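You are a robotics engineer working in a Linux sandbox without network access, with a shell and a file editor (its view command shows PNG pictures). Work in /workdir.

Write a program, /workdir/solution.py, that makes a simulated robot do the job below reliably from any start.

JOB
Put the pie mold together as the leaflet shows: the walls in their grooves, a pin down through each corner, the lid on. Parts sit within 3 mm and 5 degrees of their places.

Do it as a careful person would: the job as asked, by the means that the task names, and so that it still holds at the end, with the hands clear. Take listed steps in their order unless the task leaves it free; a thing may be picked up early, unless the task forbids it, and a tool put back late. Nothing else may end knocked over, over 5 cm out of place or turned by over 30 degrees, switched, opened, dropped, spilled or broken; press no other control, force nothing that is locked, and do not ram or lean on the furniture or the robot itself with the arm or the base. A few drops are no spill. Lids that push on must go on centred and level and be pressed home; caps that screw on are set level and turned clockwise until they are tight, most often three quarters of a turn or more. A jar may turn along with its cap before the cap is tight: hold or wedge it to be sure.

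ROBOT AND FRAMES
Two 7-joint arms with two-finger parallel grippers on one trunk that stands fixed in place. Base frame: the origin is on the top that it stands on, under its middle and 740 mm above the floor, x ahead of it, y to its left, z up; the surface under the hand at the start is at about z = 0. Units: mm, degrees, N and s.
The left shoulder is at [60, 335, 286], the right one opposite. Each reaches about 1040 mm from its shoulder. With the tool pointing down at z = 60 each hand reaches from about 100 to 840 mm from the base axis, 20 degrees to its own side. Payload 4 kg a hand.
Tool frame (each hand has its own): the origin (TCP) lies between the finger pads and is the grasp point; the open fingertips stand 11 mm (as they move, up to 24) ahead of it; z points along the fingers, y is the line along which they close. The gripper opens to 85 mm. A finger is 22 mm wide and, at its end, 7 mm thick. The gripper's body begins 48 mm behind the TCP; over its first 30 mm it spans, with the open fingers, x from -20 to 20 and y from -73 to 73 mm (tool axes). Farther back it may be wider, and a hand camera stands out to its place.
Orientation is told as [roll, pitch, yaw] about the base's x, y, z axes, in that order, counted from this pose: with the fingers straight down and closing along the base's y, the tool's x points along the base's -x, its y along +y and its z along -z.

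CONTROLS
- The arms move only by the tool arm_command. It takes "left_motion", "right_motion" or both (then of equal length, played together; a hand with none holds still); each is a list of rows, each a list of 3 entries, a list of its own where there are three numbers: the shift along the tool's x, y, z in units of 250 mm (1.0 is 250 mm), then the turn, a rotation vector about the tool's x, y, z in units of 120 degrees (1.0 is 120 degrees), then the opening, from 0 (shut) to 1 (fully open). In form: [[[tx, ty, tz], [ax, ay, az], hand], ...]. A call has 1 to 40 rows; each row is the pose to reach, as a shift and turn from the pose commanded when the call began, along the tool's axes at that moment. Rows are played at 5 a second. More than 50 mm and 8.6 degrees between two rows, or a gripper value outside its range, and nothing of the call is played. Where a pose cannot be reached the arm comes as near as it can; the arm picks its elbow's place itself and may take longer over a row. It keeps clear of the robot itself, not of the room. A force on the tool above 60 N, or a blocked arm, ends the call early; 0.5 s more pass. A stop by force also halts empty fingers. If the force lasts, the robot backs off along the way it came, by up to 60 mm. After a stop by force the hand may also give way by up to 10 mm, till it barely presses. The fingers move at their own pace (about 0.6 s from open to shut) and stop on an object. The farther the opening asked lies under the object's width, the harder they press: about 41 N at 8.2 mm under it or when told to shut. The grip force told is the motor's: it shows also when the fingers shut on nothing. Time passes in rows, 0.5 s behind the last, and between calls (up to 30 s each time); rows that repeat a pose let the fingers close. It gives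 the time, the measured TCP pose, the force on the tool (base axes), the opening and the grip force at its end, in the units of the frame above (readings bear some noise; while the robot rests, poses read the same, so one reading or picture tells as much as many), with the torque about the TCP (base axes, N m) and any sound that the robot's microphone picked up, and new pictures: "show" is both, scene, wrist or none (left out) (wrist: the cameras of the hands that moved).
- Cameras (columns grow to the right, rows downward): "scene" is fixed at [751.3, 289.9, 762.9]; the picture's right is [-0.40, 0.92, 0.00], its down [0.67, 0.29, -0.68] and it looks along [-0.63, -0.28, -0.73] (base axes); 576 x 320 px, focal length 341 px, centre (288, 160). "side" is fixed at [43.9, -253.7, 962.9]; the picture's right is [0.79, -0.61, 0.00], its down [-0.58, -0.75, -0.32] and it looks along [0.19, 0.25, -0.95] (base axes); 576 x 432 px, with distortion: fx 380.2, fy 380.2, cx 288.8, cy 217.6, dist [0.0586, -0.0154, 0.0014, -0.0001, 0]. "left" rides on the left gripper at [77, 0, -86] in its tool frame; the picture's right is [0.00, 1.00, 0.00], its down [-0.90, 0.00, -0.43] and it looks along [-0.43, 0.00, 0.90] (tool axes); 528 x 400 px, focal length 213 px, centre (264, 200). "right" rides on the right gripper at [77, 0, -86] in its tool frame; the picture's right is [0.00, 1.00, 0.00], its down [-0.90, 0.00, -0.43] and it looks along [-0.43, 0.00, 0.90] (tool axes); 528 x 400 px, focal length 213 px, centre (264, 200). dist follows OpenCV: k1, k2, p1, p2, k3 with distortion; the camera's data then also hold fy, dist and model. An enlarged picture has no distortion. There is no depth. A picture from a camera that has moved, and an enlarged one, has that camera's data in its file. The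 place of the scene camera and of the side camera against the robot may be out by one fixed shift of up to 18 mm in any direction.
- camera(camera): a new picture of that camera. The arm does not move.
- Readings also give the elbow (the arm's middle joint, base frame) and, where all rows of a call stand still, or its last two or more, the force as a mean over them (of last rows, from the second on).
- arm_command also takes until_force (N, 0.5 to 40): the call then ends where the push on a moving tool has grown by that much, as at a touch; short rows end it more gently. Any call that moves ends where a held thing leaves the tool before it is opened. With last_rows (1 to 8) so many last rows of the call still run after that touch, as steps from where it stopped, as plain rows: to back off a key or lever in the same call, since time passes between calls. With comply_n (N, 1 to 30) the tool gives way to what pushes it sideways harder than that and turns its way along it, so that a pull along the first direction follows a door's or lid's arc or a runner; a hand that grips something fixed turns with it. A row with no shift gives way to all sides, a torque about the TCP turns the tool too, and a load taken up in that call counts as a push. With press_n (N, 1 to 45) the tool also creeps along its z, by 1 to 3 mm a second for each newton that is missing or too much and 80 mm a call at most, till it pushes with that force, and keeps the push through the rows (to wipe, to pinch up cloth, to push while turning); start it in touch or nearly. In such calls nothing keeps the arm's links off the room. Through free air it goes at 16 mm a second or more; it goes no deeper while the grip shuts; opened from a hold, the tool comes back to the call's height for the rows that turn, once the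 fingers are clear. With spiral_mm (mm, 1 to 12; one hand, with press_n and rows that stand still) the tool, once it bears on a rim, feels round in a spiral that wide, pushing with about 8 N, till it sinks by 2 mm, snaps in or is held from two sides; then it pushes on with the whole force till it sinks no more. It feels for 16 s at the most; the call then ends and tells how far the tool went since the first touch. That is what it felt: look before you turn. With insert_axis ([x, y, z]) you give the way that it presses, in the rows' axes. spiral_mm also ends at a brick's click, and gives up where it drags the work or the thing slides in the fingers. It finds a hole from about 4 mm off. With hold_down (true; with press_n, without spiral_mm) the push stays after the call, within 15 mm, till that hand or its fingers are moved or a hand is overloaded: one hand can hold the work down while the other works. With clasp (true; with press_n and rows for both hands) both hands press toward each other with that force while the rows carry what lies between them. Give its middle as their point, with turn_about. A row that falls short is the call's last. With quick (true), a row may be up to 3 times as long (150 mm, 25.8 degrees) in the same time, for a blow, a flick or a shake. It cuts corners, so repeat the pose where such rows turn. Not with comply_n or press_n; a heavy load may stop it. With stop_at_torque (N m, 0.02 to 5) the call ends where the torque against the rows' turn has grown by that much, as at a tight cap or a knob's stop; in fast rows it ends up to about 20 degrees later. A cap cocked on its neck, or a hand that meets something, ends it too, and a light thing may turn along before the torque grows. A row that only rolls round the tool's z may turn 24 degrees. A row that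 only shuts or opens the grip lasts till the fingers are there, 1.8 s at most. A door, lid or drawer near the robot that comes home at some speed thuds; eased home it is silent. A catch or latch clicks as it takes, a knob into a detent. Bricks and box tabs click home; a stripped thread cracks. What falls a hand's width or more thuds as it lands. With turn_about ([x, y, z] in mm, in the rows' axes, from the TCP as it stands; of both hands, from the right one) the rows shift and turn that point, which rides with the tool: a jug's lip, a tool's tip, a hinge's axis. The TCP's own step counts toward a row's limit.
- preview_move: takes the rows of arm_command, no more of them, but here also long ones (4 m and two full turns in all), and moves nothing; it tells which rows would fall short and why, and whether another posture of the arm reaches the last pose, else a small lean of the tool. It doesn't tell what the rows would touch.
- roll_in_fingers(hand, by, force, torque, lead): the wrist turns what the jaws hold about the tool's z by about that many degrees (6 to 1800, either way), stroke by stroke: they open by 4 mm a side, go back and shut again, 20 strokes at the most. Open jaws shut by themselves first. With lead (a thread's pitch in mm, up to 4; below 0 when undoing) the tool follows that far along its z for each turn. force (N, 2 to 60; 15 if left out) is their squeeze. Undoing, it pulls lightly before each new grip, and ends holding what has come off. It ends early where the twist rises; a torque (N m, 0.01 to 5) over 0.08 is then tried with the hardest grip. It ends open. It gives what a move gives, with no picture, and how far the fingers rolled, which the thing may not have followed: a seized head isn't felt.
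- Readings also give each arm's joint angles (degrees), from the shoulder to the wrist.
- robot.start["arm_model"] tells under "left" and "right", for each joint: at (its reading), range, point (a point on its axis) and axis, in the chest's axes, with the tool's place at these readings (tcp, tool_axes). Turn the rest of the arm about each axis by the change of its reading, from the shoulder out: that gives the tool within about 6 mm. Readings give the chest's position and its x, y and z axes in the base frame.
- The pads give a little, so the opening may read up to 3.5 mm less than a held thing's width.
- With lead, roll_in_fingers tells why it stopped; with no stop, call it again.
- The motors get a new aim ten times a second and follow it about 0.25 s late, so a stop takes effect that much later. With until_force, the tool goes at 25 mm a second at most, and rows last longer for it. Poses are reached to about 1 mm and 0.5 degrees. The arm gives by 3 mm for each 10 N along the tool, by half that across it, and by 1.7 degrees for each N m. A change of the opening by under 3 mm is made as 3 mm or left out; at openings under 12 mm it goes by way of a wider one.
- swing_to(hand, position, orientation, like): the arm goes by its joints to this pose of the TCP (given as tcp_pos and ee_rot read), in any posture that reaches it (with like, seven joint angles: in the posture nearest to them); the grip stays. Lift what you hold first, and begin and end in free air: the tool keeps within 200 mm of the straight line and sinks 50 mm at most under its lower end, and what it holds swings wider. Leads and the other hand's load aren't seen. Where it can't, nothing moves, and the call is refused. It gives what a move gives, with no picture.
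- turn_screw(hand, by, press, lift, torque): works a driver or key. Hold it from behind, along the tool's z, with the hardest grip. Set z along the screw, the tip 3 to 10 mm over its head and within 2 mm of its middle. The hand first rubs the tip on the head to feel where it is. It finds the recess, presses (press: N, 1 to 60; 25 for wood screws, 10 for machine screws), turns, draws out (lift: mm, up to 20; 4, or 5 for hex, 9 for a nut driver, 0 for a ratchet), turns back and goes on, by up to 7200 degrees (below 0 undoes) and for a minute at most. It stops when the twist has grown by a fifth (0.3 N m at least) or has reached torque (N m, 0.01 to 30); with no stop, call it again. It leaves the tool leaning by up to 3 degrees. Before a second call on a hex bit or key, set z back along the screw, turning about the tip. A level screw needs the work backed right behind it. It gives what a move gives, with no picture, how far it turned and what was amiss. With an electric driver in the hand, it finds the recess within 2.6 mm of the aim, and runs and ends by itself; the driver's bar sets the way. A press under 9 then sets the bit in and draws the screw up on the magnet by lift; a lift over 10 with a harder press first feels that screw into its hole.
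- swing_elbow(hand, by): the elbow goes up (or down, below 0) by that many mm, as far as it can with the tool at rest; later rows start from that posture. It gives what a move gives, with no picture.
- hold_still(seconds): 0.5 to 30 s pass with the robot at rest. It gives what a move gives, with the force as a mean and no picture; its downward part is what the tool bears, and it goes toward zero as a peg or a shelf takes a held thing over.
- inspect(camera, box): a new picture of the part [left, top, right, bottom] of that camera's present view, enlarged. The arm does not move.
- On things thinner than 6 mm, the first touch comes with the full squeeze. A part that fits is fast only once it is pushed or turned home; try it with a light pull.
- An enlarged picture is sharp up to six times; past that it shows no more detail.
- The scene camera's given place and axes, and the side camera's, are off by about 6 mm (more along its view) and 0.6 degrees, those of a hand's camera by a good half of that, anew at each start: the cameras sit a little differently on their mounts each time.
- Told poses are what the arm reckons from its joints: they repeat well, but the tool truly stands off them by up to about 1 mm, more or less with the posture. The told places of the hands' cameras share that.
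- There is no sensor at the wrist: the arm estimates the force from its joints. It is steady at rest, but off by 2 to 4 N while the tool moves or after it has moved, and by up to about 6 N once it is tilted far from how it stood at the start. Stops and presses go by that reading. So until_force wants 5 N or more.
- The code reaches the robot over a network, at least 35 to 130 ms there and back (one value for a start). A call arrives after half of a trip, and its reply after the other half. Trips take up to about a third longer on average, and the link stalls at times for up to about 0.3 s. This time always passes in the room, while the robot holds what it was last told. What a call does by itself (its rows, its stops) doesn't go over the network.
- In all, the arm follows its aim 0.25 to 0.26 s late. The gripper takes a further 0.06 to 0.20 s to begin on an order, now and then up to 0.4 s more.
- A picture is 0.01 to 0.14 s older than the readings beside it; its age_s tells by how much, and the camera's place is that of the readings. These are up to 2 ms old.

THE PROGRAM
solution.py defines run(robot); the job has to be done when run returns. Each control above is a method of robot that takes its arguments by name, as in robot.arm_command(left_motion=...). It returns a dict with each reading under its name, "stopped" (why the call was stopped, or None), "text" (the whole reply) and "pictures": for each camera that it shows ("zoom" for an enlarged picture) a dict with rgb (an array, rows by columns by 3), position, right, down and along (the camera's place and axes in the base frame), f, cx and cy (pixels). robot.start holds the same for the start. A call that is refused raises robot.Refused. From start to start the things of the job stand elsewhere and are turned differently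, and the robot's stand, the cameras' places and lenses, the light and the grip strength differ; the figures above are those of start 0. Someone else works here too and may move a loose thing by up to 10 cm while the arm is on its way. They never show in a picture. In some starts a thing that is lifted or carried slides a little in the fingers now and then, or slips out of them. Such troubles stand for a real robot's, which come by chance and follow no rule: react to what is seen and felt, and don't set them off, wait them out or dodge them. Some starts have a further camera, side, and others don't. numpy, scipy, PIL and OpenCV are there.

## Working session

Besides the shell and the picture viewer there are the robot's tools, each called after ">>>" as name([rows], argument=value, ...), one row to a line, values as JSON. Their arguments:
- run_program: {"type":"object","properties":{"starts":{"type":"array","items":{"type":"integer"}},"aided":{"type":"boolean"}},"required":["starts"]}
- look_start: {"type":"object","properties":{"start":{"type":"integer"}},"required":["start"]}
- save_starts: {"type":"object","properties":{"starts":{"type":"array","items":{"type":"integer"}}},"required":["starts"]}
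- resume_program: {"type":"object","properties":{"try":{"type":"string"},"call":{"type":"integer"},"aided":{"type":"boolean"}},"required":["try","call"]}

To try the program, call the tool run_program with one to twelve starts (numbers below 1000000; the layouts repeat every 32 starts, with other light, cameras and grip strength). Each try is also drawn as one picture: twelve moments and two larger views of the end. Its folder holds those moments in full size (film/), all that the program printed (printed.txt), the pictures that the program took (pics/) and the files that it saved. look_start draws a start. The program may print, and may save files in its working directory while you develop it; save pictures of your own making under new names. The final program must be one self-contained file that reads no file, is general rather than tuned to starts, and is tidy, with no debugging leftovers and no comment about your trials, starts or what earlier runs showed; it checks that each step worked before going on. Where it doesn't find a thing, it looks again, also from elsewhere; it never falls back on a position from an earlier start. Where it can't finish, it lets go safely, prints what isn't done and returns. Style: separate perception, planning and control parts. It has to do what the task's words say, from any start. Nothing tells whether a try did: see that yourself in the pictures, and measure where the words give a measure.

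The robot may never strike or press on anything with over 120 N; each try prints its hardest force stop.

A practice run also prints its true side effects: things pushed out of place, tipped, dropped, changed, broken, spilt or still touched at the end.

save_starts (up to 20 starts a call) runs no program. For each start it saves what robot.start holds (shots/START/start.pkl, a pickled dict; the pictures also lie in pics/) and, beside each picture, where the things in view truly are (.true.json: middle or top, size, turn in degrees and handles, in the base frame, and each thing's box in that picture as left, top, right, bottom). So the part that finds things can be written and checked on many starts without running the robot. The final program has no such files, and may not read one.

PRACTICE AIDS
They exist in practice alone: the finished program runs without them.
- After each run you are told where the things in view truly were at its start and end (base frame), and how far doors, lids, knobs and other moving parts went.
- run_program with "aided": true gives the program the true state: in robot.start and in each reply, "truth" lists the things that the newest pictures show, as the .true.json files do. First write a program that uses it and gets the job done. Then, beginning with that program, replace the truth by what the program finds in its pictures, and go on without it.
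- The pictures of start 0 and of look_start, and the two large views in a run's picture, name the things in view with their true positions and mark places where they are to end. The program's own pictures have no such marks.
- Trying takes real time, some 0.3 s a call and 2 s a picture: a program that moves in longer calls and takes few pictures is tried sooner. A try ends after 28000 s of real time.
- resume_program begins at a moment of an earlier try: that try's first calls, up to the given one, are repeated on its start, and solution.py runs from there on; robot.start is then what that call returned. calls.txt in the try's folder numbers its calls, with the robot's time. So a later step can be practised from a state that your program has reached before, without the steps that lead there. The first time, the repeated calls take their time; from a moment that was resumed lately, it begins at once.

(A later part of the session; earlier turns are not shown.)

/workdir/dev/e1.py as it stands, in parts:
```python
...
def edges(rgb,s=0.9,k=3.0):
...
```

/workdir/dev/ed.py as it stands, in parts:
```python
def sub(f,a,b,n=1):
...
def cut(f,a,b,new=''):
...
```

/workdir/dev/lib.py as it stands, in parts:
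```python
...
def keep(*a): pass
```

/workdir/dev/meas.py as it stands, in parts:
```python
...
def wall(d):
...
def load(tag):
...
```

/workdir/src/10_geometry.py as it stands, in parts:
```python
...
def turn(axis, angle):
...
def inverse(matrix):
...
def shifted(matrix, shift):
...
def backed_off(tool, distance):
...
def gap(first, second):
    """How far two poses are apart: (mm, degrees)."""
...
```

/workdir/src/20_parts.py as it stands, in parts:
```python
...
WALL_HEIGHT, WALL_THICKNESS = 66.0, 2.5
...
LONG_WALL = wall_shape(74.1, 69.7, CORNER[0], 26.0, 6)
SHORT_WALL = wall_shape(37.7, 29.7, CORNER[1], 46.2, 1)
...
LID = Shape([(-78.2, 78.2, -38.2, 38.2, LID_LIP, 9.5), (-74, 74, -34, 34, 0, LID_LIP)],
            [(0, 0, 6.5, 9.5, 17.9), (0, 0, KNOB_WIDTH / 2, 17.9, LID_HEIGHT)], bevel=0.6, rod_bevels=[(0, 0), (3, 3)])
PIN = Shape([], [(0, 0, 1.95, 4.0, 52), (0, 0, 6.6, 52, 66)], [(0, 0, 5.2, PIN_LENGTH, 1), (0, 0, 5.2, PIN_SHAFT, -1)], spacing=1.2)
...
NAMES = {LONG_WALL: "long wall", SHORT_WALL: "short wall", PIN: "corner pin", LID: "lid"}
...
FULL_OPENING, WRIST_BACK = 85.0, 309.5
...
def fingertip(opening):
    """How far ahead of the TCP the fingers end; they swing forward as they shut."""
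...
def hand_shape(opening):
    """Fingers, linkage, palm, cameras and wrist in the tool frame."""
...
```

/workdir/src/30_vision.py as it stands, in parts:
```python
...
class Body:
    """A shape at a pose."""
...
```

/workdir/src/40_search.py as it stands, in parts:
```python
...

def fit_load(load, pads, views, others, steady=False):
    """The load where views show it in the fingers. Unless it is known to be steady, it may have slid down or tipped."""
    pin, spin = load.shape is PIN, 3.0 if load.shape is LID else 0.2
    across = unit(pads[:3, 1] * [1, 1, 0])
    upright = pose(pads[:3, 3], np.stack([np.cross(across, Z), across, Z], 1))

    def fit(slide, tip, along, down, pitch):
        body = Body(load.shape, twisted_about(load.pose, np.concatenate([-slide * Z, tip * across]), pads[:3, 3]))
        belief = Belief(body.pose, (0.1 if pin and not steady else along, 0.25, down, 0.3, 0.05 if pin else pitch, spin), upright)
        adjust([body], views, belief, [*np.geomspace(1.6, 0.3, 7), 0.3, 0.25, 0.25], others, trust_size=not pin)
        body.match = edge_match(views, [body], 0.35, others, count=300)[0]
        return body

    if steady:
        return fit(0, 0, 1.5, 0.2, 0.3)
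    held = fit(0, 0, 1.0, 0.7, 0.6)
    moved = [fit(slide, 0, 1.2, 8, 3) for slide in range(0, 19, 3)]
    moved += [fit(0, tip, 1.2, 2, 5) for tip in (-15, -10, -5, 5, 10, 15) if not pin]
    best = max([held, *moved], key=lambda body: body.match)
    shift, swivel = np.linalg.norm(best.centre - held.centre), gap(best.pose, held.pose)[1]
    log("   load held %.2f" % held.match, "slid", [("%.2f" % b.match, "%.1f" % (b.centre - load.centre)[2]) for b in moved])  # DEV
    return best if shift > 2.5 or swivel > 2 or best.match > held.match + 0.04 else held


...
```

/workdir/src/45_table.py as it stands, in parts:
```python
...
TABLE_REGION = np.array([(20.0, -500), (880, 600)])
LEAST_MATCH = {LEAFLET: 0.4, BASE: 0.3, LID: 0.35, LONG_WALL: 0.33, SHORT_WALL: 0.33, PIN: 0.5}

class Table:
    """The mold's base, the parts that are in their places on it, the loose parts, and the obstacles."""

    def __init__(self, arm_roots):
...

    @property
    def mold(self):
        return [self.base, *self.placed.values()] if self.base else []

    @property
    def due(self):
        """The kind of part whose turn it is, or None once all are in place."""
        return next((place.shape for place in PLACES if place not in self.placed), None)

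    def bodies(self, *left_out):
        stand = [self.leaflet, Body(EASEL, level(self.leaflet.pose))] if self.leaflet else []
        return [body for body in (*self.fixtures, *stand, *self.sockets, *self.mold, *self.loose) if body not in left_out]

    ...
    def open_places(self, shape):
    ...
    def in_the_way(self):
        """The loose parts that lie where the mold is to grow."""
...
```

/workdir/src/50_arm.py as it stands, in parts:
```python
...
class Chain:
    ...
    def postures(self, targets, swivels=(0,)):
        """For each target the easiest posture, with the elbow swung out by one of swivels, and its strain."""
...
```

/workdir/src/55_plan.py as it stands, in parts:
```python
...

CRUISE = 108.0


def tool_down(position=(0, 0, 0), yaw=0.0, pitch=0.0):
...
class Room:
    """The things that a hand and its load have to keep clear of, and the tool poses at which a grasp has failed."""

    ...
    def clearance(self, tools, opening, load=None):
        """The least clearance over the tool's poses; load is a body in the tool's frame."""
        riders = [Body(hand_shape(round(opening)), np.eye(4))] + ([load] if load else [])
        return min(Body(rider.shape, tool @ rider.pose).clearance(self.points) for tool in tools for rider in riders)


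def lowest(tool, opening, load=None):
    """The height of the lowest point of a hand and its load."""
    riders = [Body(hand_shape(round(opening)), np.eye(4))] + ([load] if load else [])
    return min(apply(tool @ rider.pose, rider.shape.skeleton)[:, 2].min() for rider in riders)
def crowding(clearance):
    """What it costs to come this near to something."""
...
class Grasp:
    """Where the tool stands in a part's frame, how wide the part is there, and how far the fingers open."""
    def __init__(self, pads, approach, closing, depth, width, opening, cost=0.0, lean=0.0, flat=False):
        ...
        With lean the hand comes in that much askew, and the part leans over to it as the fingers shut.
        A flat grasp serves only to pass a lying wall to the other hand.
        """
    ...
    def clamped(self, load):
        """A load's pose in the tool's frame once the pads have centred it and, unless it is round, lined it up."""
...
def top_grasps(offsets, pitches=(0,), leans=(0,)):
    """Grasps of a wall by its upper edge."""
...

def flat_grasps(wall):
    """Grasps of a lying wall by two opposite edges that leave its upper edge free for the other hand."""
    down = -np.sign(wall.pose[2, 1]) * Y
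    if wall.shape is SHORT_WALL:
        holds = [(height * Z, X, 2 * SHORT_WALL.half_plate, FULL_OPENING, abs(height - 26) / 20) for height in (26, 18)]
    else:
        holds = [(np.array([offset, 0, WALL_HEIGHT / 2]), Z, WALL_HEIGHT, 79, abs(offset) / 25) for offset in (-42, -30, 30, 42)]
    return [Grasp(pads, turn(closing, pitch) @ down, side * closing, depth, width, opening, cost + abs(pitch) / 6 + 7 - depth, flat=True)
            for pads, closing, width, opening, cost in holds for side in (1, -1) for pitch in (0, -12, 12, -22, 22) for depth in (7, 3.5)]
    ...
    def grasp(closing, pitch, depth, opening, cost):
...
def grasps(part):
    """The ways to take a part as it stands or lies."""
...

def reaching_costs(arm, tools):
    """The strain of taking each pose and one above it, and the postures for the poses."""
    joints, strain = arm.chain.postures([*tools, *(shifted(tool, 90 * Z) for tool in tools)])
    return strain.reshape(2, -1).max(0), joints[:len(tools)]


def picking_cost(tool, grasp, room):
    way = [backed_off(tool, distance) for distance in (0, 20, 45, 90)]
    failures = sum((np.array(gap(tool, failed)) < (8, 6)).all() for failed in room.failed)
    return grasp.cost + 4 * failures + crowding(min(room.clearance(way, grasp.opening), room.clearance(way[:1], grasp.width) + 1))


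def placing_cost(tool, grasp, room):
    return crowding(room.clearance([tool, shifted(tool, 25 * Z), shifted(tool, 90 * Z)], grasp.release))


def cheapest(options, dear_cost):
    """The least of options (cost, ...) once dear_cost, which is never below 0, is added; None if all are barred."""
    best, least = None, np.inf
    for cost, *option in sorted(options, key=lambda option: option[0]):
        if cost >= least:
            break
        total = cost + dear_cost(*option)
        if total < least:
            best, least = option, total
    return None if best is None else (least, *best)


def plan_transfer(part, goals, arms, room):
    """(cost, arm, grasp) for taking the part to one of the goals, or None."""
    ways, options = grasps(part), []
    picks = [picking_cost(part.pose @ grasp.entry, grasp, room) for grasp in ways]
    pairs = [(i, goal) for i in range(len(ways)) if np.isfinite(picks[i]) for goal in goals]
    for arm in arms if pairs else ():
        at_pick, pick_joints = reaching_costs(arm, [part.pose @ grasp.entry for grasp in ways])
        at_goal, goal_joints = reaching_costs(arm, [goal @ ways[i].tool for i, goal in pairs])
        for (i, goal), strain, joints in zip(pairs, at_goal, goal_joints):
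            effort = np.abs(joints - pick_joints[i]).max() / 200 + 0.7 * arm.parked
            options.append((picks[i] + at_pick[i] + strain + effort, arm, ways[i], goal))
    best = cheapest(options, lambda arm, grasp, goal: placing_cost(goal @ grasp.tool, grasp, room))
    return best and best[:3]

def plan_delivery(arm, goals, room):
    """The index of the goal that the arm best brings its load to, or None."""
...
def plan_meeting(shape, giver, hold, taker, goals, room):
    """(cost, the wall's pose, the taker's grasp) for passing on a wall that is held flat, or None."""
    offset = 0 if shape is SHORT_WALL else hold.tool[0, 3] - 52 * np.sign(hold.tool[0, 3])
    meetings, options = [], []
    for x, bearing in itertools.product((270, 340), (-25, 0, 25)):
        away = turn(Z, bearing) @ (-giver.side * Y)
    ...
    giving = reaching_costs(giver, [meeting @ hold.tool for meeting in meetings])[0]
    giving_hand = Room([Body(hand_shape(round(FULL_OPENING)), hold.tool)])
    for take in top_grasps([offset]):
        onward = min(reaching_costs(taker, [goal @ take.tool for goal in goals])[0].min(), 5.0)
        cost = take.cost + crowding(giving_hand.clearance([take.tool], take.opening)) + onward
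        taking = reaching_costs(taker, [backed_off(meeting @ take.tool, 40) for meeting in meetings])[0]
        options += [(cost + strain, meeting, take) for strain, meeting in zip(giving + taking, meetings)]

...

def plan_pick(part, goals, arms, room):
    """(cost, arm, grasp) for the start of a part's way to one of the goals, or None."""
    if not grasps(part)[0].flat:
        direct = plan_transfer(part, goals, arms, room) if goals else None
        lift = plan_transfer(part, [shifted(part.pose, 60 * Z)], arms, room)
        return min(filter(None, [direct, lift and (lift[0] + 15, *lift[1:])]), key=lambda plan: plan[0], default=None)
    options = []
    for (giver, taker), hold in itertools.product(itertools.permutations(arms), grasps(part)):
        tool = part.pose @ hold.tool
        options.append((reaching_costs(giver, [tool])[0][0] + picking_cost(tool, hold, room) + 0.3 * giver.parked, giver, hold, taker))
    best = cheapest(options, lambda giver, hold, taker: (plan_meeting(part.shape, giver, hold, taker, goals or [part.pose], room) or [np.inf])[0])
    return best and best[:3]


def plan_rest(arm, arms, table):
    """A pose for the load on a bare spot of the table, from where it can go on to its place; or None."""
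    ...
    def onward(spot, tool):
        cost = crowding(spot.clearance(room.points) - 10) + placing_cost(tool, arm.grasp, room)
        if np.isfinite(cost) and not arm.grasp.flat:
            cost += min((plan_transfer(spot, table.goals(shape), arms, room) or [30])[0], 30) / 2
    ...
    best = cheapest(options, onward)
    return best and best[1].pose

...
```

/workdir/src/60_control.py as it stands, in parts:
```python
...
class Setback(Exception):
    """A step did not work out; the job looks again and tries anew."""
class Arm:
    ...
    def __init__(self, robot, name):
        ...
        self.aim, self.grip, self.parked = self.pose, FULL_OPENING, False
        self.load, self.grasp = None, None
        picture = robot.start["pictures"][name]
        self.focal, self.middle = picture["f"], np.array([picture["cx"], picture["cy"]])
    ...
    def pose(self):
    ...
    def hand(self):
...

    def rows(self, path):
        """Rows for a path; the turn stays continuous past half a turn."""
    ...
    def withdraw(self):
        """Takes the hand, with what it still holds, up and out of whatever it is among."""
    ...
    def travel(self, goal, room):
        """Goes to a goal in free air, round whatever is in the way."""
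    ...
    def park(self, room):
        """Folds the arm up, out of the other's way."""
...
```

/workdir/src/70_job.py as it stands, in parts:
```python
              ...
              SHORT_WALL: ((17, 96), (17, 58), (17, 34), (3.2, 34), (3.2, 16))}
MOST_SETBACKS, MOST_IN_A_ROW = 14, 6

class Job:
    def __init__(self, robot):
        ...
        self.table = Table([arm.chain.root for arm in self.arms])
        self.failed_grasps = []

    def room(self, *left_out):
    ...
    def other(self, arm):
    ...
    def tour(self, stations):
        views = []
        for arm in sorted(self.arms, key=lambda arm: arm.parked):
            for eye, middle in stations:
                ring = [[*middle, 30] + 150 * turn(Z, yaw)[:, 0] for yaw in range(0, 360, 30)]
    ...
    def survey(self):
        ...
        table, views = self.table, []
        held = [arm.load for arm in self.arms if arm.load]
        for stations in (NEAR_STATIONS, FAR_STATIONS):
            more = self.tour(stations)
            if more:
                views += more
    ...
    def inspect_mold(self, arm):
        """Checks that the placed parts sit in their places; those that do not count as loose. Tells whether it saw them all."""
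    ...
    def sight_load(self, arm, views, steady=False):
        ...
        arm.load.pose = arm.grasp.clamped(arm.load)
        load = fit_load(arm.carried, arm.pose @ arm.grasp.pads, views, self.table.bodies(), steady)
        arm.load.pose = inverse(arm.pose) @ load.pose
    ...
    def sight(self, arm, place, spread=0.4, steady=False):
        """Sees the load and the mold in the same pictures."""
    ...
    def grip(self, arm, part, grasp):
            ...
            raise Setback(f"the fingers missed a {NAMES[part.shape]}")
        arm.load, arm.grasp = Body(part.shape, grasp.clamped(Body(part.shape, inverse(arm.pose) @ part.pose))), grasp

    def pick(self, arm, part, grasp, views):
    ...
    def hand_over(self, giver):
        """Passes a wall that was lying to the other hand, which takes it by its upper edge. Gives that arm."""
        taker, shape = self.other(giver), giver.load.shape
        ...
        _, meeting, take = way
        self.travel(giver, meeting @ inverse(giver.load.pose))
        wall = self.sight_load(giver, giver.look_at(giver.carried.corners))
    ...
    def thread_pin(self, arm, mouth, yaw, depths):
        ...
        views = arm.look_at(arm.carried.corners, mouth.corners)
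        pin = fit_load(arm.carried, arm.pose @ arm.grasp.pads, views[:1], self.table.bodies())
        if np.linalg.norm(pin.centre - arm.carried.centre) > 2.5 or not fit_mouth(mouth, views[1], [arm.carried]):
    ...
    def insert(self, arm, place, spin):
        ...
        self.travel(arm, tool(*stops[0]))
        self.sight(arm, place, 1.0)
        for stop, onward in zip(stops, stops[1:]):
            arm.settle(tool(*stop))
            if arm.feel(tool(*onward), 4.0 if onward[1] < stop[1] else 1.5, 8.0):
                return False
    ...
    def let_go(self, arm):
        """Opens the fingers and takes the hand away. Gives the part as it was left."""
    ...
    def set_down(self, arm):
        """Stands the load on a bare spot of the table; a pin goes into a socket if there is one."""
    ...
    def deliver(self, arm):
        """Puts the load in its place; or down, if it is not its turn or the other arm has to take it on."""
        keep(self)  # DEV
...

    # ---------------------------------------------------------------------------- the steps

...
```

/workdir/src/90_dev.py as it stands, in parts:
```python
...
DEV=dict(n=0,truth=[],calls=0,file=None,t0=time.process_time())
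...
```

```bash
cd /workdir && W=230 dev/L 31 520 | grep -vE "sits|mounts|search mold|mold 0|find \['(lid|pin)|feel|rel " | cut -c1-200 | head -60; python - <<'E'
import json,glob
for f in glob.glob('/workdir/shots/31/pics/*scene*.true.json'):
    d=json.load(open(f))
    for t in (d if isinstance(d,list) else d.get('things',d)): print({k:t[k] for k in ('name','centre','yaw','tilt') if k in t})
E
```

```text
520 fit short 0.53 [237.3 -264.5 15.5] yaw=19.6 lean=68.1 <[-1.7 0.5 -1.5] 1 t72> left 5.7
528 refresh short 0.69 [238.9 -265.3 16.8] yaw=19.4 lean=71.9 <[-0.1 -0.3 -0.2] 0 t72>
532 hover short 0.66 [238.9 -265.3 17.] yaw=19.3 lean=72.9 <[-0.1 -0.3 0.] 0 t72>
532 final short 0.73 [238.9 -265.3 16.9] yaw=19.4 lean=72.1 <[-0.1 -0.3 -0.1] 0 t72>
539 grip left 75.5 [-1.9 -0.3 -1.]
545 load short 0.40 [340.2 -26.8 209.7] yaw=179.7 lean=48.0 <[0.2 0.2 -0.3] -0 t48> [0.2 0.1 1.1 -0. 2.9 0.]
551 taker sees short 0.65 [339.9 -27.6 210.] yaw=-180.0 lean=47.6 <[-0.1 -0.6 0.] 0 t48> [-0.5 -0.9 0.1 -0.4 -0.1 0.3]
558 grip right 2.9 [-0.3 1.3 -0.2]
568 load short 0.46 [240.3 171.8 132.6] yaw=-2.7 lean=0.4 <[-0.7 -0.2 0.6] 0 t0> [-0.6 -0. -0.5 -0.1 0.1 -0.]
575 load short 0.51 [237.3 172.4 95.1] yaw=-2.7 lean=0.2 <[-0.7 -0.6 1.1] 0 t0> [-0.6 -0.1 -0.6 -0.1 0.1 -0.]
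583 load short 0.48 [238.2 171.9 70.6] yaw=-2.7 lean=0.3 <[-0.8 -0.1 0.6] 0 t0> [-0.6 -0. -0.6 -0.1 0. -0.]
591 load short 0.52 [237.3 157.5 70.7] yaw=-2.7 lean=0.4 <[-0.7 -0.5 0.7] 0 t0> [-0.7 -0.1 -0.7 0. -0.1 -0.]
599 load short 0.52 [237.4 158.6 54.] yaw=-2.7 lean=0.4 <[-0.6 -0.4 1.] 0 t0> [-0.7 0. -0.7 0. -0.2 -0.]
605 rim: pitch 0.1 rise -0.6
613 load short 0.53 [238.2 154.9 43.5] yaw=-2.9 lean=0.2 <[-0.8 -0.1 -0.5] 0 t0> [-0.8 -0. -0.1 0.1 -0.1 -0.]
618 left -0.1
631 SETBACK no short wall is in reach
691 find ['short 0.48 [200.9 -252.7 12.9] yaw=-173.4 lean=92.6 <[0.9 -1.7 1.9] -0 t92>']
691 fit short 0.48 [200.9 -252.7 12.9] yaw=-173.4 lean=92.6 <[0.9 -1.7 1.9] -0 t92> left 3.5
699 refresh short 0.68 [201. -251.8 11.1] yaw=-173.4 lean=92.2 <[1. -0.8 0.1] -0 t92>
703 hover short 0.66 [200.9 -251.7 11.] yaw=-173.3 lean=90.9 <[0.9 -0.7 0.] -0 t92>
703 final short 0.70 [201. -251.8 11.1] yaw=-173.4 lean=92.0 <[1. -0.8 0.1] -0 t92>
712 grip left 76.2 [-2. -0.7 -1.8]
777 find ['short 0.49 [208.6 -209.6 11.2] yaw=-102.1 lean=74.8 <[1.6 0.4 0.2] 1 t78>']
777 fit short 0.49 [208.6 -209.6 11.2] yaw=-102.1 lean=74.8 <[1.6 0.4 0.2] 1 t78> left 6.2
788 refresh short 0.66 [207. -210. 10.3] yaw=-102.7 lean=77.8 <[-0. 0. -0.7] 0 t78>
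793 hover short 0.58 [206.8 -209.8 10.8] yaw=-102.7 lean=78.4 <[-0.2 0.2 -0.2] 0 t78>
793 final short 0.65 [206.9 -209.9 10.5] yaw=-102.8 lean=78.0 <[-0.1 0.1 -0.5] 0 t78>
801 grip left 76.2 [-4.3 -0.8 2.1]
808 load short 0.36 [340.4 -26.6 210.5] yaw=179.8 lean=45.0 <[0.4 0.4 0.5] -0 t45> [-0.3 0. 1. 0. 0.1 -0.]
814 taker sees short 0.67 [339.6 -27.3 211.3] yaw=-180.0 lean=44.9 <[-0.4 -0.3 1.3] 0 t45> [-0.8 -0.7 0.7 -0.1 -0.2 0.2]
819 grip right 2.9 [-1.3 0.6 2.1]
828 load short 0.58 [230.3 -24. 132.6] yaw=177.2 lean=0.5 <[0.3 -1. 0.6] 0 t0> [-0.3 -0.1 0.7 -0.2 -0.1 -0.]
836 load short 0.57 [228.2 -22.9 93.9] yaw=177.2 lean=0.7 <[0.2 -0.9 0.9] 0 t0> [-0.5 -0. 1. -0.2 -0.3 -0.]
844 load short 0.53 [228.5 -24.4 69.7] yaw=177.6 lean=0.5 <[-0.5 -0.4 0.7] -0 t0> [-0.5 -0. 1. 0. -0.4 0.]
852 load short 0.55 [229.9 -9.8 69.9] yaw=177.6 lean=0.3 <[-0.1 -0.8 0.9] -0 t0> [-0.4 -0.1 1. -0. -0.2 0.]
860 load short 0.56 [229. -9.8 52.4] yaw=177.3 lean=0.4 <[-0. -0.8 0.4] 0 t0> [-0.4 -0.1 0.9 -0. -0.1 0.]
866 rim: pitch -0.1 rise -1.2
874 load short 0.56 [229.8 -6.8 43.1] yaw=177.6 lean=0.2 <[-0.2 -0.8 0.1] -0 t0> [-0.7 -0. 2.1 -0. -0.1 0.]
881 left -0.4
895 fit pin 0.81 [274.9 -78.5 42.2] yaw=0.2 lean=2.8 <[-3.1 -2.5 0.2] 0 t3> right 4.3
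903 refresh pin 0.75 [276.9 -75.3 41.9] yaw=-1.4 lean=3.6 <[-1.1 0.7 -0.1] 0 t3>
907 hover pin 0.81 [277.4 -76.6 42.] yaw=-0.5 lean=3.9 <[-0.6 -0.6 -0.] 0 t3>
907 final pin 0.76 [277. -75.4 41.8] yaw=-1.9 lean=3.4 <[-1. 0.6 -0.2] 0 t3>
912 grip right 13.4 [-1.4 0.9 0.8]
914 load pin 0.64 [276.8 -75.6 41.9] yaw=-2.1 lean=3.5 <[-1.2 0.4 -0.1] 0 t4> [-0. 0.3 0.3 -0.2 0. 0.]
920 load pin 0.65 [274.1 -12.4 154.] yaw=-2.3 lean=0.2 <[-0.9 -0.4 0.] 0 t2> [-0. 0.3 0.3 -0.4 0. 0.]
920 point -2.9 -0.4 0.55 second 0.26
927 bore [0. 0.1] 0.66
932 peck 0 [-0.2 0.3 0.2] [-1.6 0.2 -0.6]
933 peck 0 [-0.2 -0.2 -0.3] [-1.1 0.4 0.6]
949 fit pin 0.74 [225.7 240.8 42.1] yaw=-0.1 lean=3.3 <[-0.3 -0.2 0.1] 0 t2> right 5.0
957 refresh pin 1.00 [225.1 240.6 42.] yaw=0.7 lean=3.2 <[-0.9 -0.4 -0.] 0 t2>
962 hover pin 0.80 [225.6 239.8 41.9] yaw=1.1 lean=2.5 <[-0.4 -1.2 -0.1] 0 t2>
962 final pin 0.79 [225. 240.5 42.] yaw=0.2 lean=3.1 <[-1. -0.5 -0.] 0 t2>
968 grip right 13.4 [-1.6 0.3 -0.6]
970 load pin 0.65 [225. 240.4 42.] yaw=-0.2 lean=3.0 <[-1. -0.6 -0.] 0 t2> [-0.4 0.1 0.4 0. -0. -0.]
976 load pin 0.73 [193.5 160.1 153.9] yaw=-2.6 lean=0.1 <[-0.5 0.1 -0.1] 0 t1> [-0.4 0.1 0.2 0.1 -0. -0.]
976 point -2.4 -0.1 0.67 second 0.44
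986 bore [-0.6 0.8] 0.70
{'name': 'pie mold base', 'centre': [234.0, 74.0, 4.0], 'yaw': -93.0, 'tilt': 0}
{'name': 'long mold wall', 'centre': [295.0, 304.0, 41.0], 'yaw': 0.0, 'tilt': 0}
{'name': 'short mold wall', 'centre': [239.0, -265.0, 17.0], 'yaw': -161.0, 'tilt': 72}
{'name': 'long mold wall', 'centre': [389.0, 451.0, 33.0], 'yaw': 150.0, 'tilt': 0}
{'name': 'short mold wall', 'centre': [200.0, -251.0, 11.0], 'yaw': 7.0, 'tilt': 93}
{'name': 'corner pin', 'centre': [226.0, 241.0, 42.0], 'yaw': -90.0, 'tilt': 2}
{'name': 'corner pin', 'centre': [291.0, 241.0, 42.0], 'yaw': -90.0, 'tilt': 2}
{'name': 'corner pin', 'centre': [210.0, -79.0, 42.0], 'yaw': -90.0, 'tilt': 2}
{'name': 'corner pin', 'centre': [276.0, -79.0, 42.0], 'yaw': -90.0, 'tilt': 2}
{'name': 'pie mold lid', 'centre': [369.0, -91.0, 24.0], 'yaw': -108.0, 'tilt': 0}
{'name': 'leaflet', 'centre': [548.0, 32.0, 133.0], 'yaw': -91.0, 'tilt': 0}
{'name': 'mold parts board', 'centre': [295.0, -150.0, 17.0], 'yaw': -90.0, 'tilt': 0}
{'name': 'mold parts board', 'centre': [295.0, 310.0, 17.0], 'yaw': -90.0, 'tilt': 0}
```

```bash
cd /workdir && grep -h "setback" runs/*/printed.txt | sed -E 's/row [0-9]+/row N/' | sort | uniq -c | sort -rn | cut -c1-170; grep -l "has moved\|not where it" runs/*/printed.txt; ls runs | wc -l; du -sh runs; df -h /workdir | tail -1
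```

```text
     20 setback: no short wall is in reach
     17 setback: no long wall is in reach
      8 setback: the left arm was stopped: stopped in row N (left hand): the held thing left the tool; the commanded pose is now the measured one
      8 setback: the left arm finds no route
      6 setback: a short wall cannot be taken
      4 setback: a corner pin does not go in
      3 setback: the right arm was stopped: stopped in row N (right hand): the held thing left the tool; the commanded pose is now the measured one
      3 setback: a short wall does not go in
      3 setback: a long wall cannot be taken
      2 setback: there is no room to put a lid down
      2 setback: no corner pin is in reach
      2 setback: a corner pin cannot be taken
      1 setback: the right arm was stopped: stopped in row N (right hand): the arm was blocked (upper arm on something outside); the commanded pose is now the measured on
      1 setback: a long wall is not where it was
      1 setback: a long wall is not where it seemed
      1 setback: a long wall does not go in
      1 setback: a corner pin is not where it was
      1 setback: a corner pin has moved
runs/014_start0/printed.txt
runs/015_start10/printed.txt
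runs/021_start7/printed.txt
runs/023_start31/printed.txt
57
3.7G	runs
/dev/vda        252G  5.3G   76G   7% /
```

```bash
cd /workdir && for r in 014_start0 015_start10 021_start7; do echo == $r; grep -B6 -A12 -E "SETBACK.*(has moved|not where it)" runs/$r/log.txt | grep -vE "snap|travel|sits|mounts" | cut -c1-260; done
```

```text
== 014_start0
 593 115 fit pin 0.23 [287.7   0.1  52.6] yaw=16.6 lean=6.1 <[ 5.7  9.1 -8.4] 0 t3> left 10.4
 601 116   refresh pin 0.00 [287.7   0.1  52.6] yaw=16.6 lean=6.1 <[ 5.7  9.1 -8.4] 0 t3>
 601 116 SETBACK a corner pin is not where it was
 653 125   search mold [(np.float64(0.530683807611331), array([255.89,  91.37,  43.94]))]
 663 126   misfit long 0.70 [215.3 100.5  37. ] yaw=76.5 lean=0.1 <[-1.7 -0.5  0. ] 1 t0> [0.7 0.  0.7]
== 015_start10
 413  93 fit long 0.12 [220.   55.8  34.9] yaw=122.2 lean=2.0 <[ 2.  -1.2 -2.1] 0 t1> left 1.6
 422  94   refresh long 0.20 [212.4  52.5  26.6] yaw=-64.0 lean=148.8 <[ -5.6  -4.5 -10.4] 174 t1>
 422  94 SETBACK a long wall is not where it was
 473 101   search mold [(np.float64(0.5996024647276287), array([253.34,  79.23,  34.78]))]
 482 102   misfit long 0.62 [287.1 101.3  37.1] yaw=-58.5 lean=0.6 <[0.1 0.3 0.1] -0 t0> [0.8 0.4 0.6]
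== 021_start7
 403  99   refresh pin 0.62 [281.2 -77.7  34. ] yaw=0.0 lean=1.7 <[ 5.2  1.3 -8. ] 0 t2>
 407 104   hover pin 0.78 [274.8 -78.6  36. ] yaw=0.2 lean=2.8 <[-1.2  0.4 -6. ] 0 t2>
 407 104 SETBACK a corner pin has moved
 459 114   search mold [(np.float64(0.5128047603286457), array([235.37,  81.02,  33.27]))]
 468 115   misfit long 0.67 [275.9  69.   36.5] yaw=-105.3 lean=0.4 <[ 0.9 -0.  -0.5] -0 t0> [0.6 0.  0.7]
```

```bash
cd /workdir && cp -r src dev/src_023 && python - <<'E'
exec(open('/workdir/dev/ed.py').read())
P='src/55_plan.py'
sub(P,'''and the tool poses at which a grasp has failed."""''','''and the tool poses at which a step has failed."""''')
sub(P,'''        return min(Body(rider.shape, tool @ rider.pose).clearance(self.points) for tool in tools for rider in riders)
''','''        return min(Body(rider.shape, tool @ rider.pose).clearance(self.points) for tool in tools for rider in riders)

    def distrust(self, tool):
        """What it costs to try a pose once more."""
        return 4 * sum((np.array(gap(tool, failed)) < (8, 6)).all() for failed in self.failed)
''')
sub(P,'''        A flat grasp serves only to pass a lying wall to the other hand.''','''        A flat grasp serves only to shift a lying wall or to pass it to the other hand.''')
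cut(P,'def flat_grasps(wall):','    return [Grasp(pads, turn(closing','''def flat_grasps(wall):
    """Grasps of a lying wall by two opposite edges."""
    down = -np.sign(wall.pose[2, 1]) * Y
    offsets = (-42, -30, 30, 42) if wall.shape is LONG_WALL else (-16, 0, 16)
    holds = [(np.array([offset, 0, WALL_HEIGHT / 2]), Z, WALL_HEIGHT, 79, abs(offset) / 25) for offset in offsets]
    if wall.shape is SHORT_WALL:
        holds += [(height * Z, X, 2 * SHORT_WALL.half_plate, FULL_OPENING, abs(height - 26) / 20) for height in (26, 18)]
''')
cut(P,'def reaching_costs(arm, tools):','def plan_transfer(','''def reaching_costs(arm, tools):
    """The strain of coming to each pose, and the postures there. The elbow and the last joint have to keep some slack."""
    joints, strain = arm.chain.postures([*tools, *(shifted(tool, 90 * Z) for tool in tools), *(backed_off(tool, 95) for tool in tools)])
    strain[(joints[:, 3] < 14) | (np.abs(joints[:, 6]) > 166)] = np.inf
    return strain.reshape(3, -1).max(0), joints[:len(tools)]


def picking_cost(tool, grasp, room):
    way = [backed_off(tool, distance) for distance in (0, 20, 45, 90)]
    return grasp.cost + room.distrust(tool) + crowding(min(room.clearance(way, grasp.opening), room.clearance(way[:1], grasp.width) + 1))


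def placing_cost(tool, grasp, room):
    return room.distrust(tool) + crowding(room.clearance([tool, shifted(tool, 25 * Z), shifted(tool, 90 * Z)], grasp.release))


def cheapest(options, dear_cost, most=np.inf):
    """The least of options (cost, ...) once dear_cost, which is never below 0, is added; None if all are barred.

    No more than most options that are not barred are compared.
    """
    best, least = None, np.inf
    for cost, *option in sorted(options, key=lambda option: option[0]):
        if cost >= least or most == 0:
            break
        total = cost + dear_cost(*option)
        most -= np.isfinite(total)
        if total < least:
            best, least = option, total
    return None if best is None else (least, *best)


def plan_lifts(part, arms, room):
    """(cost, arm, grasp) for each way to pick the part up."""
    ways = [(picking_cost(part.pose @ grasp.entry, grasp, room), grasp) for grasp in grasps(part)]
    ways = [(cost, grasp) for cost, grasp in ways if np.isfinite(cost)]
    options = []
    for arm in arms if ways else ():
        strains = reaching_costs(arm, [part.pose @ grasp.entry for _, grasp in ways])[0]
        options += [(cost + strain + 0.7 * arm.parked, arm, grasp) for (cost, grasp), strain in zip(ways, strains) if np.isfinite(strain)]
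    return options


''')
cut(P,'def plan_transfer(','def plan_delivery(','''def plan_transfer(part, lifts, goals, room):
    """The best of the lifts for taking the part to one of the goals in one hand, or None."""
    options = []
    for arm in {arm: None for _, arm, _ in lifts}:
        ways = [(cost, grasp, goal) for cost, lifter, grasp in lifts if lifter is arm for goal in goals]
        before = arm.chain.postures([part.pose @ grasp.entry for _, grasp, _ in ways])[0]
        strains, after = reaching_costs(arm, [goal @ grasp.tool for _, grasp, goal in ways])
        efforts = strains + np.abs(after - before).max(1) / 200
        options += [(cost + effort, arm, grasp, goal) for (cost, grasp, goal), effort in zip(ways, efforts)]
    best = cheapest(options, lambda arm, grasp, goal: placing_cost(goal @ grasp.tool, grasp, room))
    return best and best[:3]


''')
cut(P,'def plan_pick(','def plan_rest(','''def plan_pick(part, goals, arms, room):
    """(cost, arm, grasp) for the start of a part's way to one of the goals, if need be by way of the table; or None."""
    def passing(giver, hold):
        return (plan_meeting(part.shape, giver, hold, arms[giver is arms[0]], goals, room) or [np.inf])[0]

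    lifts = plan_lifts(part, arms, room)
    ways = [(cost + REGRASP, arm, grasp) for cost, arm, grasp in lifts]
    if lifts and goals:
        ways.append(cheapest(lifts, passing, 6) if lifts[0][2].flat else plan_transfer(part, lifts, goals, room))
    return min(filter(None, ways), key=lambda way: way[0], default=None)


''')
sub(P,'CRUISE = 108.0\n','CRUISE = 108.0\nREGRASP = 15.0\n')
sub(P,'''    meetings, options = [], []
    for x, bearing''','''    giving_hand = Room([Body(hand_shape(round(FULL_OPENING)), hold.tool)])
    takes = [(take.cost + crowding(giving_hand.clearance([take.tool], take.opening)), take) for take in top_grasps([offset])]
    if np.isinf([cost for cost, _ in takes]).all():
        return None
    meetings, options = [], []
    for x, bearing''')
cut(P,'''    giving_hand = Room([Body(hand_shape(round(FULL_OPENING)), hold.tool)])
    for take in top''','''        taking = reaching''','''    for cost, take in takes:
        cost += min(reaching_costs(taker, [goal @ take.tool for goal in goals])[0].min(), 5.0)
''')
cut(P,'''        if np.isfinite(cost) and not arm.grasp.flat:''','''    return best and best[1].pose''','''        return cost + (plan_pick(spot, table.goals(shape), arms, room) or [50])[0] if np.isfinite(cost) else cost

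    best = cheapest(options, onward, 16)
''')
C='src/60_control.py'
sub(C,'self.load, self.grasp = None, None\n','self.load, self.grasp, self.misses = None, None, 0\n')
sub(C,'''    def rows(self, path):''','''    @property
    def bite(self):
        """How deep the load sits between the fingers."""
        cloud = self.load.cloud
        return fingertip(self.grasp.width) - cloud[np.abs(cloud[:, 0]) < 11, 2].min(initial=fingertip(self.grasp.width))

    @property
    def slides(self):
        """By how much the load may have slid since it was last seen, and still be in the fingers."""
        return np.arange(-max((self.load.pose @ self.grasp.tool)[2, 3], 0), max(self.bite, 1), 3.0)

    def rows(self, path):''')
S='src/40_search.py'
sub(S,'''def fit_load(load, pads, views, others, steady=False):
    """The load where views show it in the fingers. Unless it is known to be steady, it may have slid down or tipped."""
    pin, spin = load.shape is PIN, 3.0 if load.shape is LID else 0.2''','''def fit_load(load, pads, views, others, slides=()):
    """The load where views show it in the fingers. If slides are given, it may have slid down by one of them or tipped."""
    pin, spin, steady = load.shape is PIN, 3.0 if load.shape is LID else 0.2, len(slides) == 0''')
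sub(S,'''for slide in range(0, 19, 3)]
''','''for slide in slides]
''')
sub(S,'''    best = max([held, *moved], key''','''    moved = [body for body in moved if (load.centre - body.centre)[2] < max(slides) + 3]
    best = max([held, *moved], key''')
J='src/70_job.py'
sub(J,'views, self.table.bodies(), steady)','views, self.table.bodies(), () if steady else arm.slides)')
sub(J,'views[:1], self.table.bodies())','views[:1], self.table.bodies(), arm.slides)')
import re
s=open(J).read().replace('failed_grasps','failed');open(J,'w').write(s)
sub(J,'MOST_SETBACKS, MOST_IN_A_ROW = 14, 6','LEAST_BITE = {LONG_WALL: 14, SHORT_WALL: 14, PIN: 0, LID: 0}\nMOST_SETBACKS, MOST_IN_A_ROW = 20, 10')
sub(J,'''        held = [arm.load for arm in self.arms if arm.load]
''','''        held = [arm.load for arm in self.arms if arm.load]
        for arm in self.arms:
            arm.park(self.room())
''')
sub(J,'for arm in sorted(self.arms, key=lambda arm: arm.parked):\n            for eye','for arm in sorted(self.arms, key=lambda arm: arm.parked):\n            for eye')
sub(J,'''        arm.load, arm.grasp = Body(part.shape, grasp.clamped(Body(part.shape, inverse(arm.pose) @ part.pose))), grasp
''','''        arm.load = Body(part.shape, grasp.clamped(Body(part.shape, inverse(arm.pose) @ part.pose)))
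        arm.grasp, arm.misses = grasp, 0
''')
cut(J,'''        """Passes a wall that was lying''','''        self.travel(giver, meeting''','''        """Passes a wall that was lying to the other hand, which takes it by its upper edge. Gives the arm that then holds it."""
        taker, shape = self.other(giver), giver.load.shape
        way = giver.misses < 2 and plan_meeting(shape, giver, giver.grasp, taker, self.table.goals(shape), self.room())
        if not way:
            return giver
        _, meeting, take = way
        giver.misses += 1
''')
sub(J,'''        self.sight(arm, place, 1.0)
''','''        self.sight(arm, place, 1.0)
        if arm.bite < LEAST_BITE[place.shape]:
            return False
''')
cut(J,'''        """Puts the load in its place; or down''','''    # ---------------------------------------------------------------------------- the steps''','''        """Puts the load in its place; or down, if it is not its turn or it has to be taken anew."""
        keep(self)  # DEV
        table, shape = self.table, arm.load.shape
        ways, goals = [(place, spin) for place in table.open_places(shape) for spin in place.turns], table.goals(shape)
        ready = shape is table.due and not table.in_the_way() and not arm.grasp.flat
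        while ready and arm.misses < 4 and arm.bite >= LEAST_BITE[shape]:
            best = plan_delivery(arm, goals, self.room())
            if best is None:
                break
            self.failed.append(goals[best] @ inverse(arm.load.pose))
            arm.misses += 1
            if (self.insert_pin if shape is PIN else self.insert)(arm, *ways[best]):
                self.failed.pop()
                table.placed[ways[best][0]] = self.let_go(arm)
                if not self.inspect_mold(arm):
                    raise Setback("a part of the mold has gone from its place")
                return
            arm.withdraw()
            if arm.misses % 2 == 0 or not arm.load:
                raise Setback(f"a {NAMES[shape]} does not go in")
        self.set_down(arm)

''')
sub('src/45_table.py','PIN: 0.5}','PIN: 0.43}')
E
sed -n '/^def plan_meeting/,/^def plan_viewpoint/p' src/55_plan.py; cat dev/all.py; python dev/build.py && python dev/lint.py
```

```text
def plan_meeting(shape, giver, hold, taker, goals, room):
    """(cost, the wall's pose, the taker's grasp) for passing on a wall that is held flat, or None."""
    offset = 0 if shape is SHORT_WALL else hold.tool[0, 3] - 52 * np.sign(hold.tool[0, 3])
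    meetings, options = [], []
    for x, bearing in itertools.product((270, 340), (-25, 0, 25)):
        away = turn(Z, bearing) @ (-giver.side * Y)
        up, facing = unit(away + Z), unit(away - Z) * np.sign(hold.tool[1, 2])
        meetings.append(pose((x, 0, 190), np.stack([np.cross(facing, up), facing, up], 1)))
    giving = reaching_costs(giver, [meeting @ hold.tool for meeting in meetings])[0]
    giving_hand = Room([Body(hand_shape(round(FULL_OPENING)), hold.tool)])
    for take in top_grasps([offset]):
        onward = min(reaching_costs(taker, [goal @ take.tool for goal in goals])[0].min(), 5.0)
        cost = take.cost + crowding(giving_hand.clearance([take.tool], take.opening)) + onward
        taking = reaching_costs(taker, [backed_off(meeting @ take.tool, 40) for meeting in meetings])[0]
        options += [(cost + strain, meeting, take) for strain, meeting in zip(giving + taking, meetings)]

    def crowded(meeting, take):
        return crowding(room.clearance([backed_off(meeting @ grasp.tool, back) for grasp in (hold, take) for back in (0, 90)], 60) - 10)

    return cheapest(options, crowded)


def plan_pick(part, goals, arms, room):
    """(cost, arm, grasp) for the start of a part's way to one of the goals, or None."""
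    if not grasps(part)[0].flat:
        direct = plan_transfer(part, goals, arms, room) if goals else None
        lift = plan_transfer(part, [shifted(part.pose, 60 * Z)], arms, room)
        return min(filter(None, [direct, lift and (lift[0] + 15, *lift[1:])]), key=lambda plan: plan[0], default=None)
    options = []
    for (giver, taker), hold in itertools.product(itertools.permutations(arms), grasps(part)):
        tool = part.pose @ hold.tool
        options.append((reaching_costs(giver, [tool])[0][0] + picking_cost(tool, hold, room) + 0.3 * giver.parked, giver, hold, taker))
    best = cheapest(options, lambda giver, hold, taker: (plan_meeting(part.shape, giver, hold, taker, goals or [part.pose], room) or [np.inf])[0])
    return best and best[:3]


def plan_rest(arm, arms, table):
    """A pose for the load on a bare spot of the table, from where it can go on to its place; or None."""
    shape, room = arm.load.shape, Room(table.obstacles())
    stance = resting(shape, turn(X, -90 * np.sign(arm.grasp.tool[1, 2]) * arm.grasp.flat), 0)
    mold = Body(MOLD_ROOM, table.base.pose)
    spots = [Body(shape, pose((x, y, 0), turn(Z, yaw)) @ stance)
             for x in range(130, 560, 20) for y in range(-330, 450, 20) for yaw in range(0, 180, 45)]
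    spots = [spot for spot in spots if np.isfinite(table.roughness(spot)) and mold.clearance(spot.cloud, 50) > 30]
    spots += [Body(shape, twisted_about(spot.pose, np.array([0, 0, 0, 0, 0, 180]), spot.centre)) for spot in spots]
    tools = [spot.pose @ inverse(arm.load.pose) for spot in spots]
    strains = reaching_costs(arm, tools)[0] if spots else []
    options = [(strain + np.linalg.norm(spot.centre - mold.centre) / 100 + 40 * table.roughness(spot) ** 0.5, spot, tool)
               for strain, spot, tool in zip(strains, spots, tools)]

    def onward(spot, tool):
        cost = crowding(spot.clearance(room.points) - 10) + placing_cost(tool, arm.grasp, room)
        if np.isfinite(cost) and not arm.grasp.flat:
            cost += min((plan_transfer(spot, table.goals(shape), arms, room) or [30])[0], 30) / 2
        return cost

    best = cheapest(options, onward)
    return best and best[1].pose


def plan_viewpoint(arm, eyes, points, room):
exec(open('/workdir/dev/lib.py').read())
def truths(n):
    T=[]
    for f in glob.glob(f'/workdir/shots/{n}/pics/*.true.json'):
        for t in json.load(open(f))['things']:
            if 'centre' in t and not any(o['name']==t['name'] and o['centre']==t['centre'] for o in T): T.append(t)
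    return T
def true_job(n,flip=1):
    job=fake_job(n);t=job.table
    for o in truths(n):
        sh=KINDS.get(o['name'])
        if sh is None: continue
        if sh is LEAFLET: t.leaflet=Body(sh,pose(np.array([*o['centre'][:2],3])+turn(Z,o['yaw'])@[0,-96,0],turn(Z,o['yaw'])@turn(X,-30)));continue
        ax=turn(Z,o['yaw']+(180 if sh in WALLS else 0))
        if sh in WALLS and o['tilt']>45: ax=ax@turn(X,o['tilt'] if o['tilt']>91 else -o['tilt'])
        b=Body(sh,pose(np.array(o['centre'])-ax@sh.centre,ax));b.tilt=o['tilt']
        if sh is BASE: t.base=b
        else: t.loose.append(b)
        if sh is PIN: t.sockets.append(Body(SOCKET,b.pose))
    return job
if __name__=='__main__' and 'all' in sys.argv[0]:
  for n in map(int,sys.argv[1:]):
    job=true_job(n);t=job.table;out=[]
    for a in job.arms: a.parked=True
    cnt=[sum(b.shape is s for b in t.loose) for s in NAMES]
    for sh in NAMES:
        parts=[b for b in t.loose if b.shape is sh]
        for b in parts:
            room=job.room(b);cs=[]
            for pl in t.open_places(sh)[:1 if sh is not PIN else 4]:
                w=plan_pick(b,t.goals(sh) if sh is not PIN else [t.goal(pl,s) for s in pl.turns],job.arms,room);cs.append(w[0] if w else np.inf)
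            if max(cs)>7: out.append('%s@%s t%d %s'%(TAG[sh],b.centre[:2].round(),b.tilt,np.round(cs,0)))
        for b in parts: t.loose.remove(b)
        for pl in t.open_places(sh): t.placed[pl]=Body(sh,t.goal(pl))
    print(n,cnt if cnt!=[2,2,4,1] else '',out,flush=True)
2203 lines
undefined set()
unused ['run', 'persistent_id', 'persistent_load']
attrs {'__dict__', 'CELL', 'STOREY'}Traceback (most recent call last):
  File "<stdin>", line 3, in <module>
  File "<string>", line 2, in sub
FileNotFoundError: [Errno 2] No such file or directory: '/workdir/src/src/55_plan.py'
```

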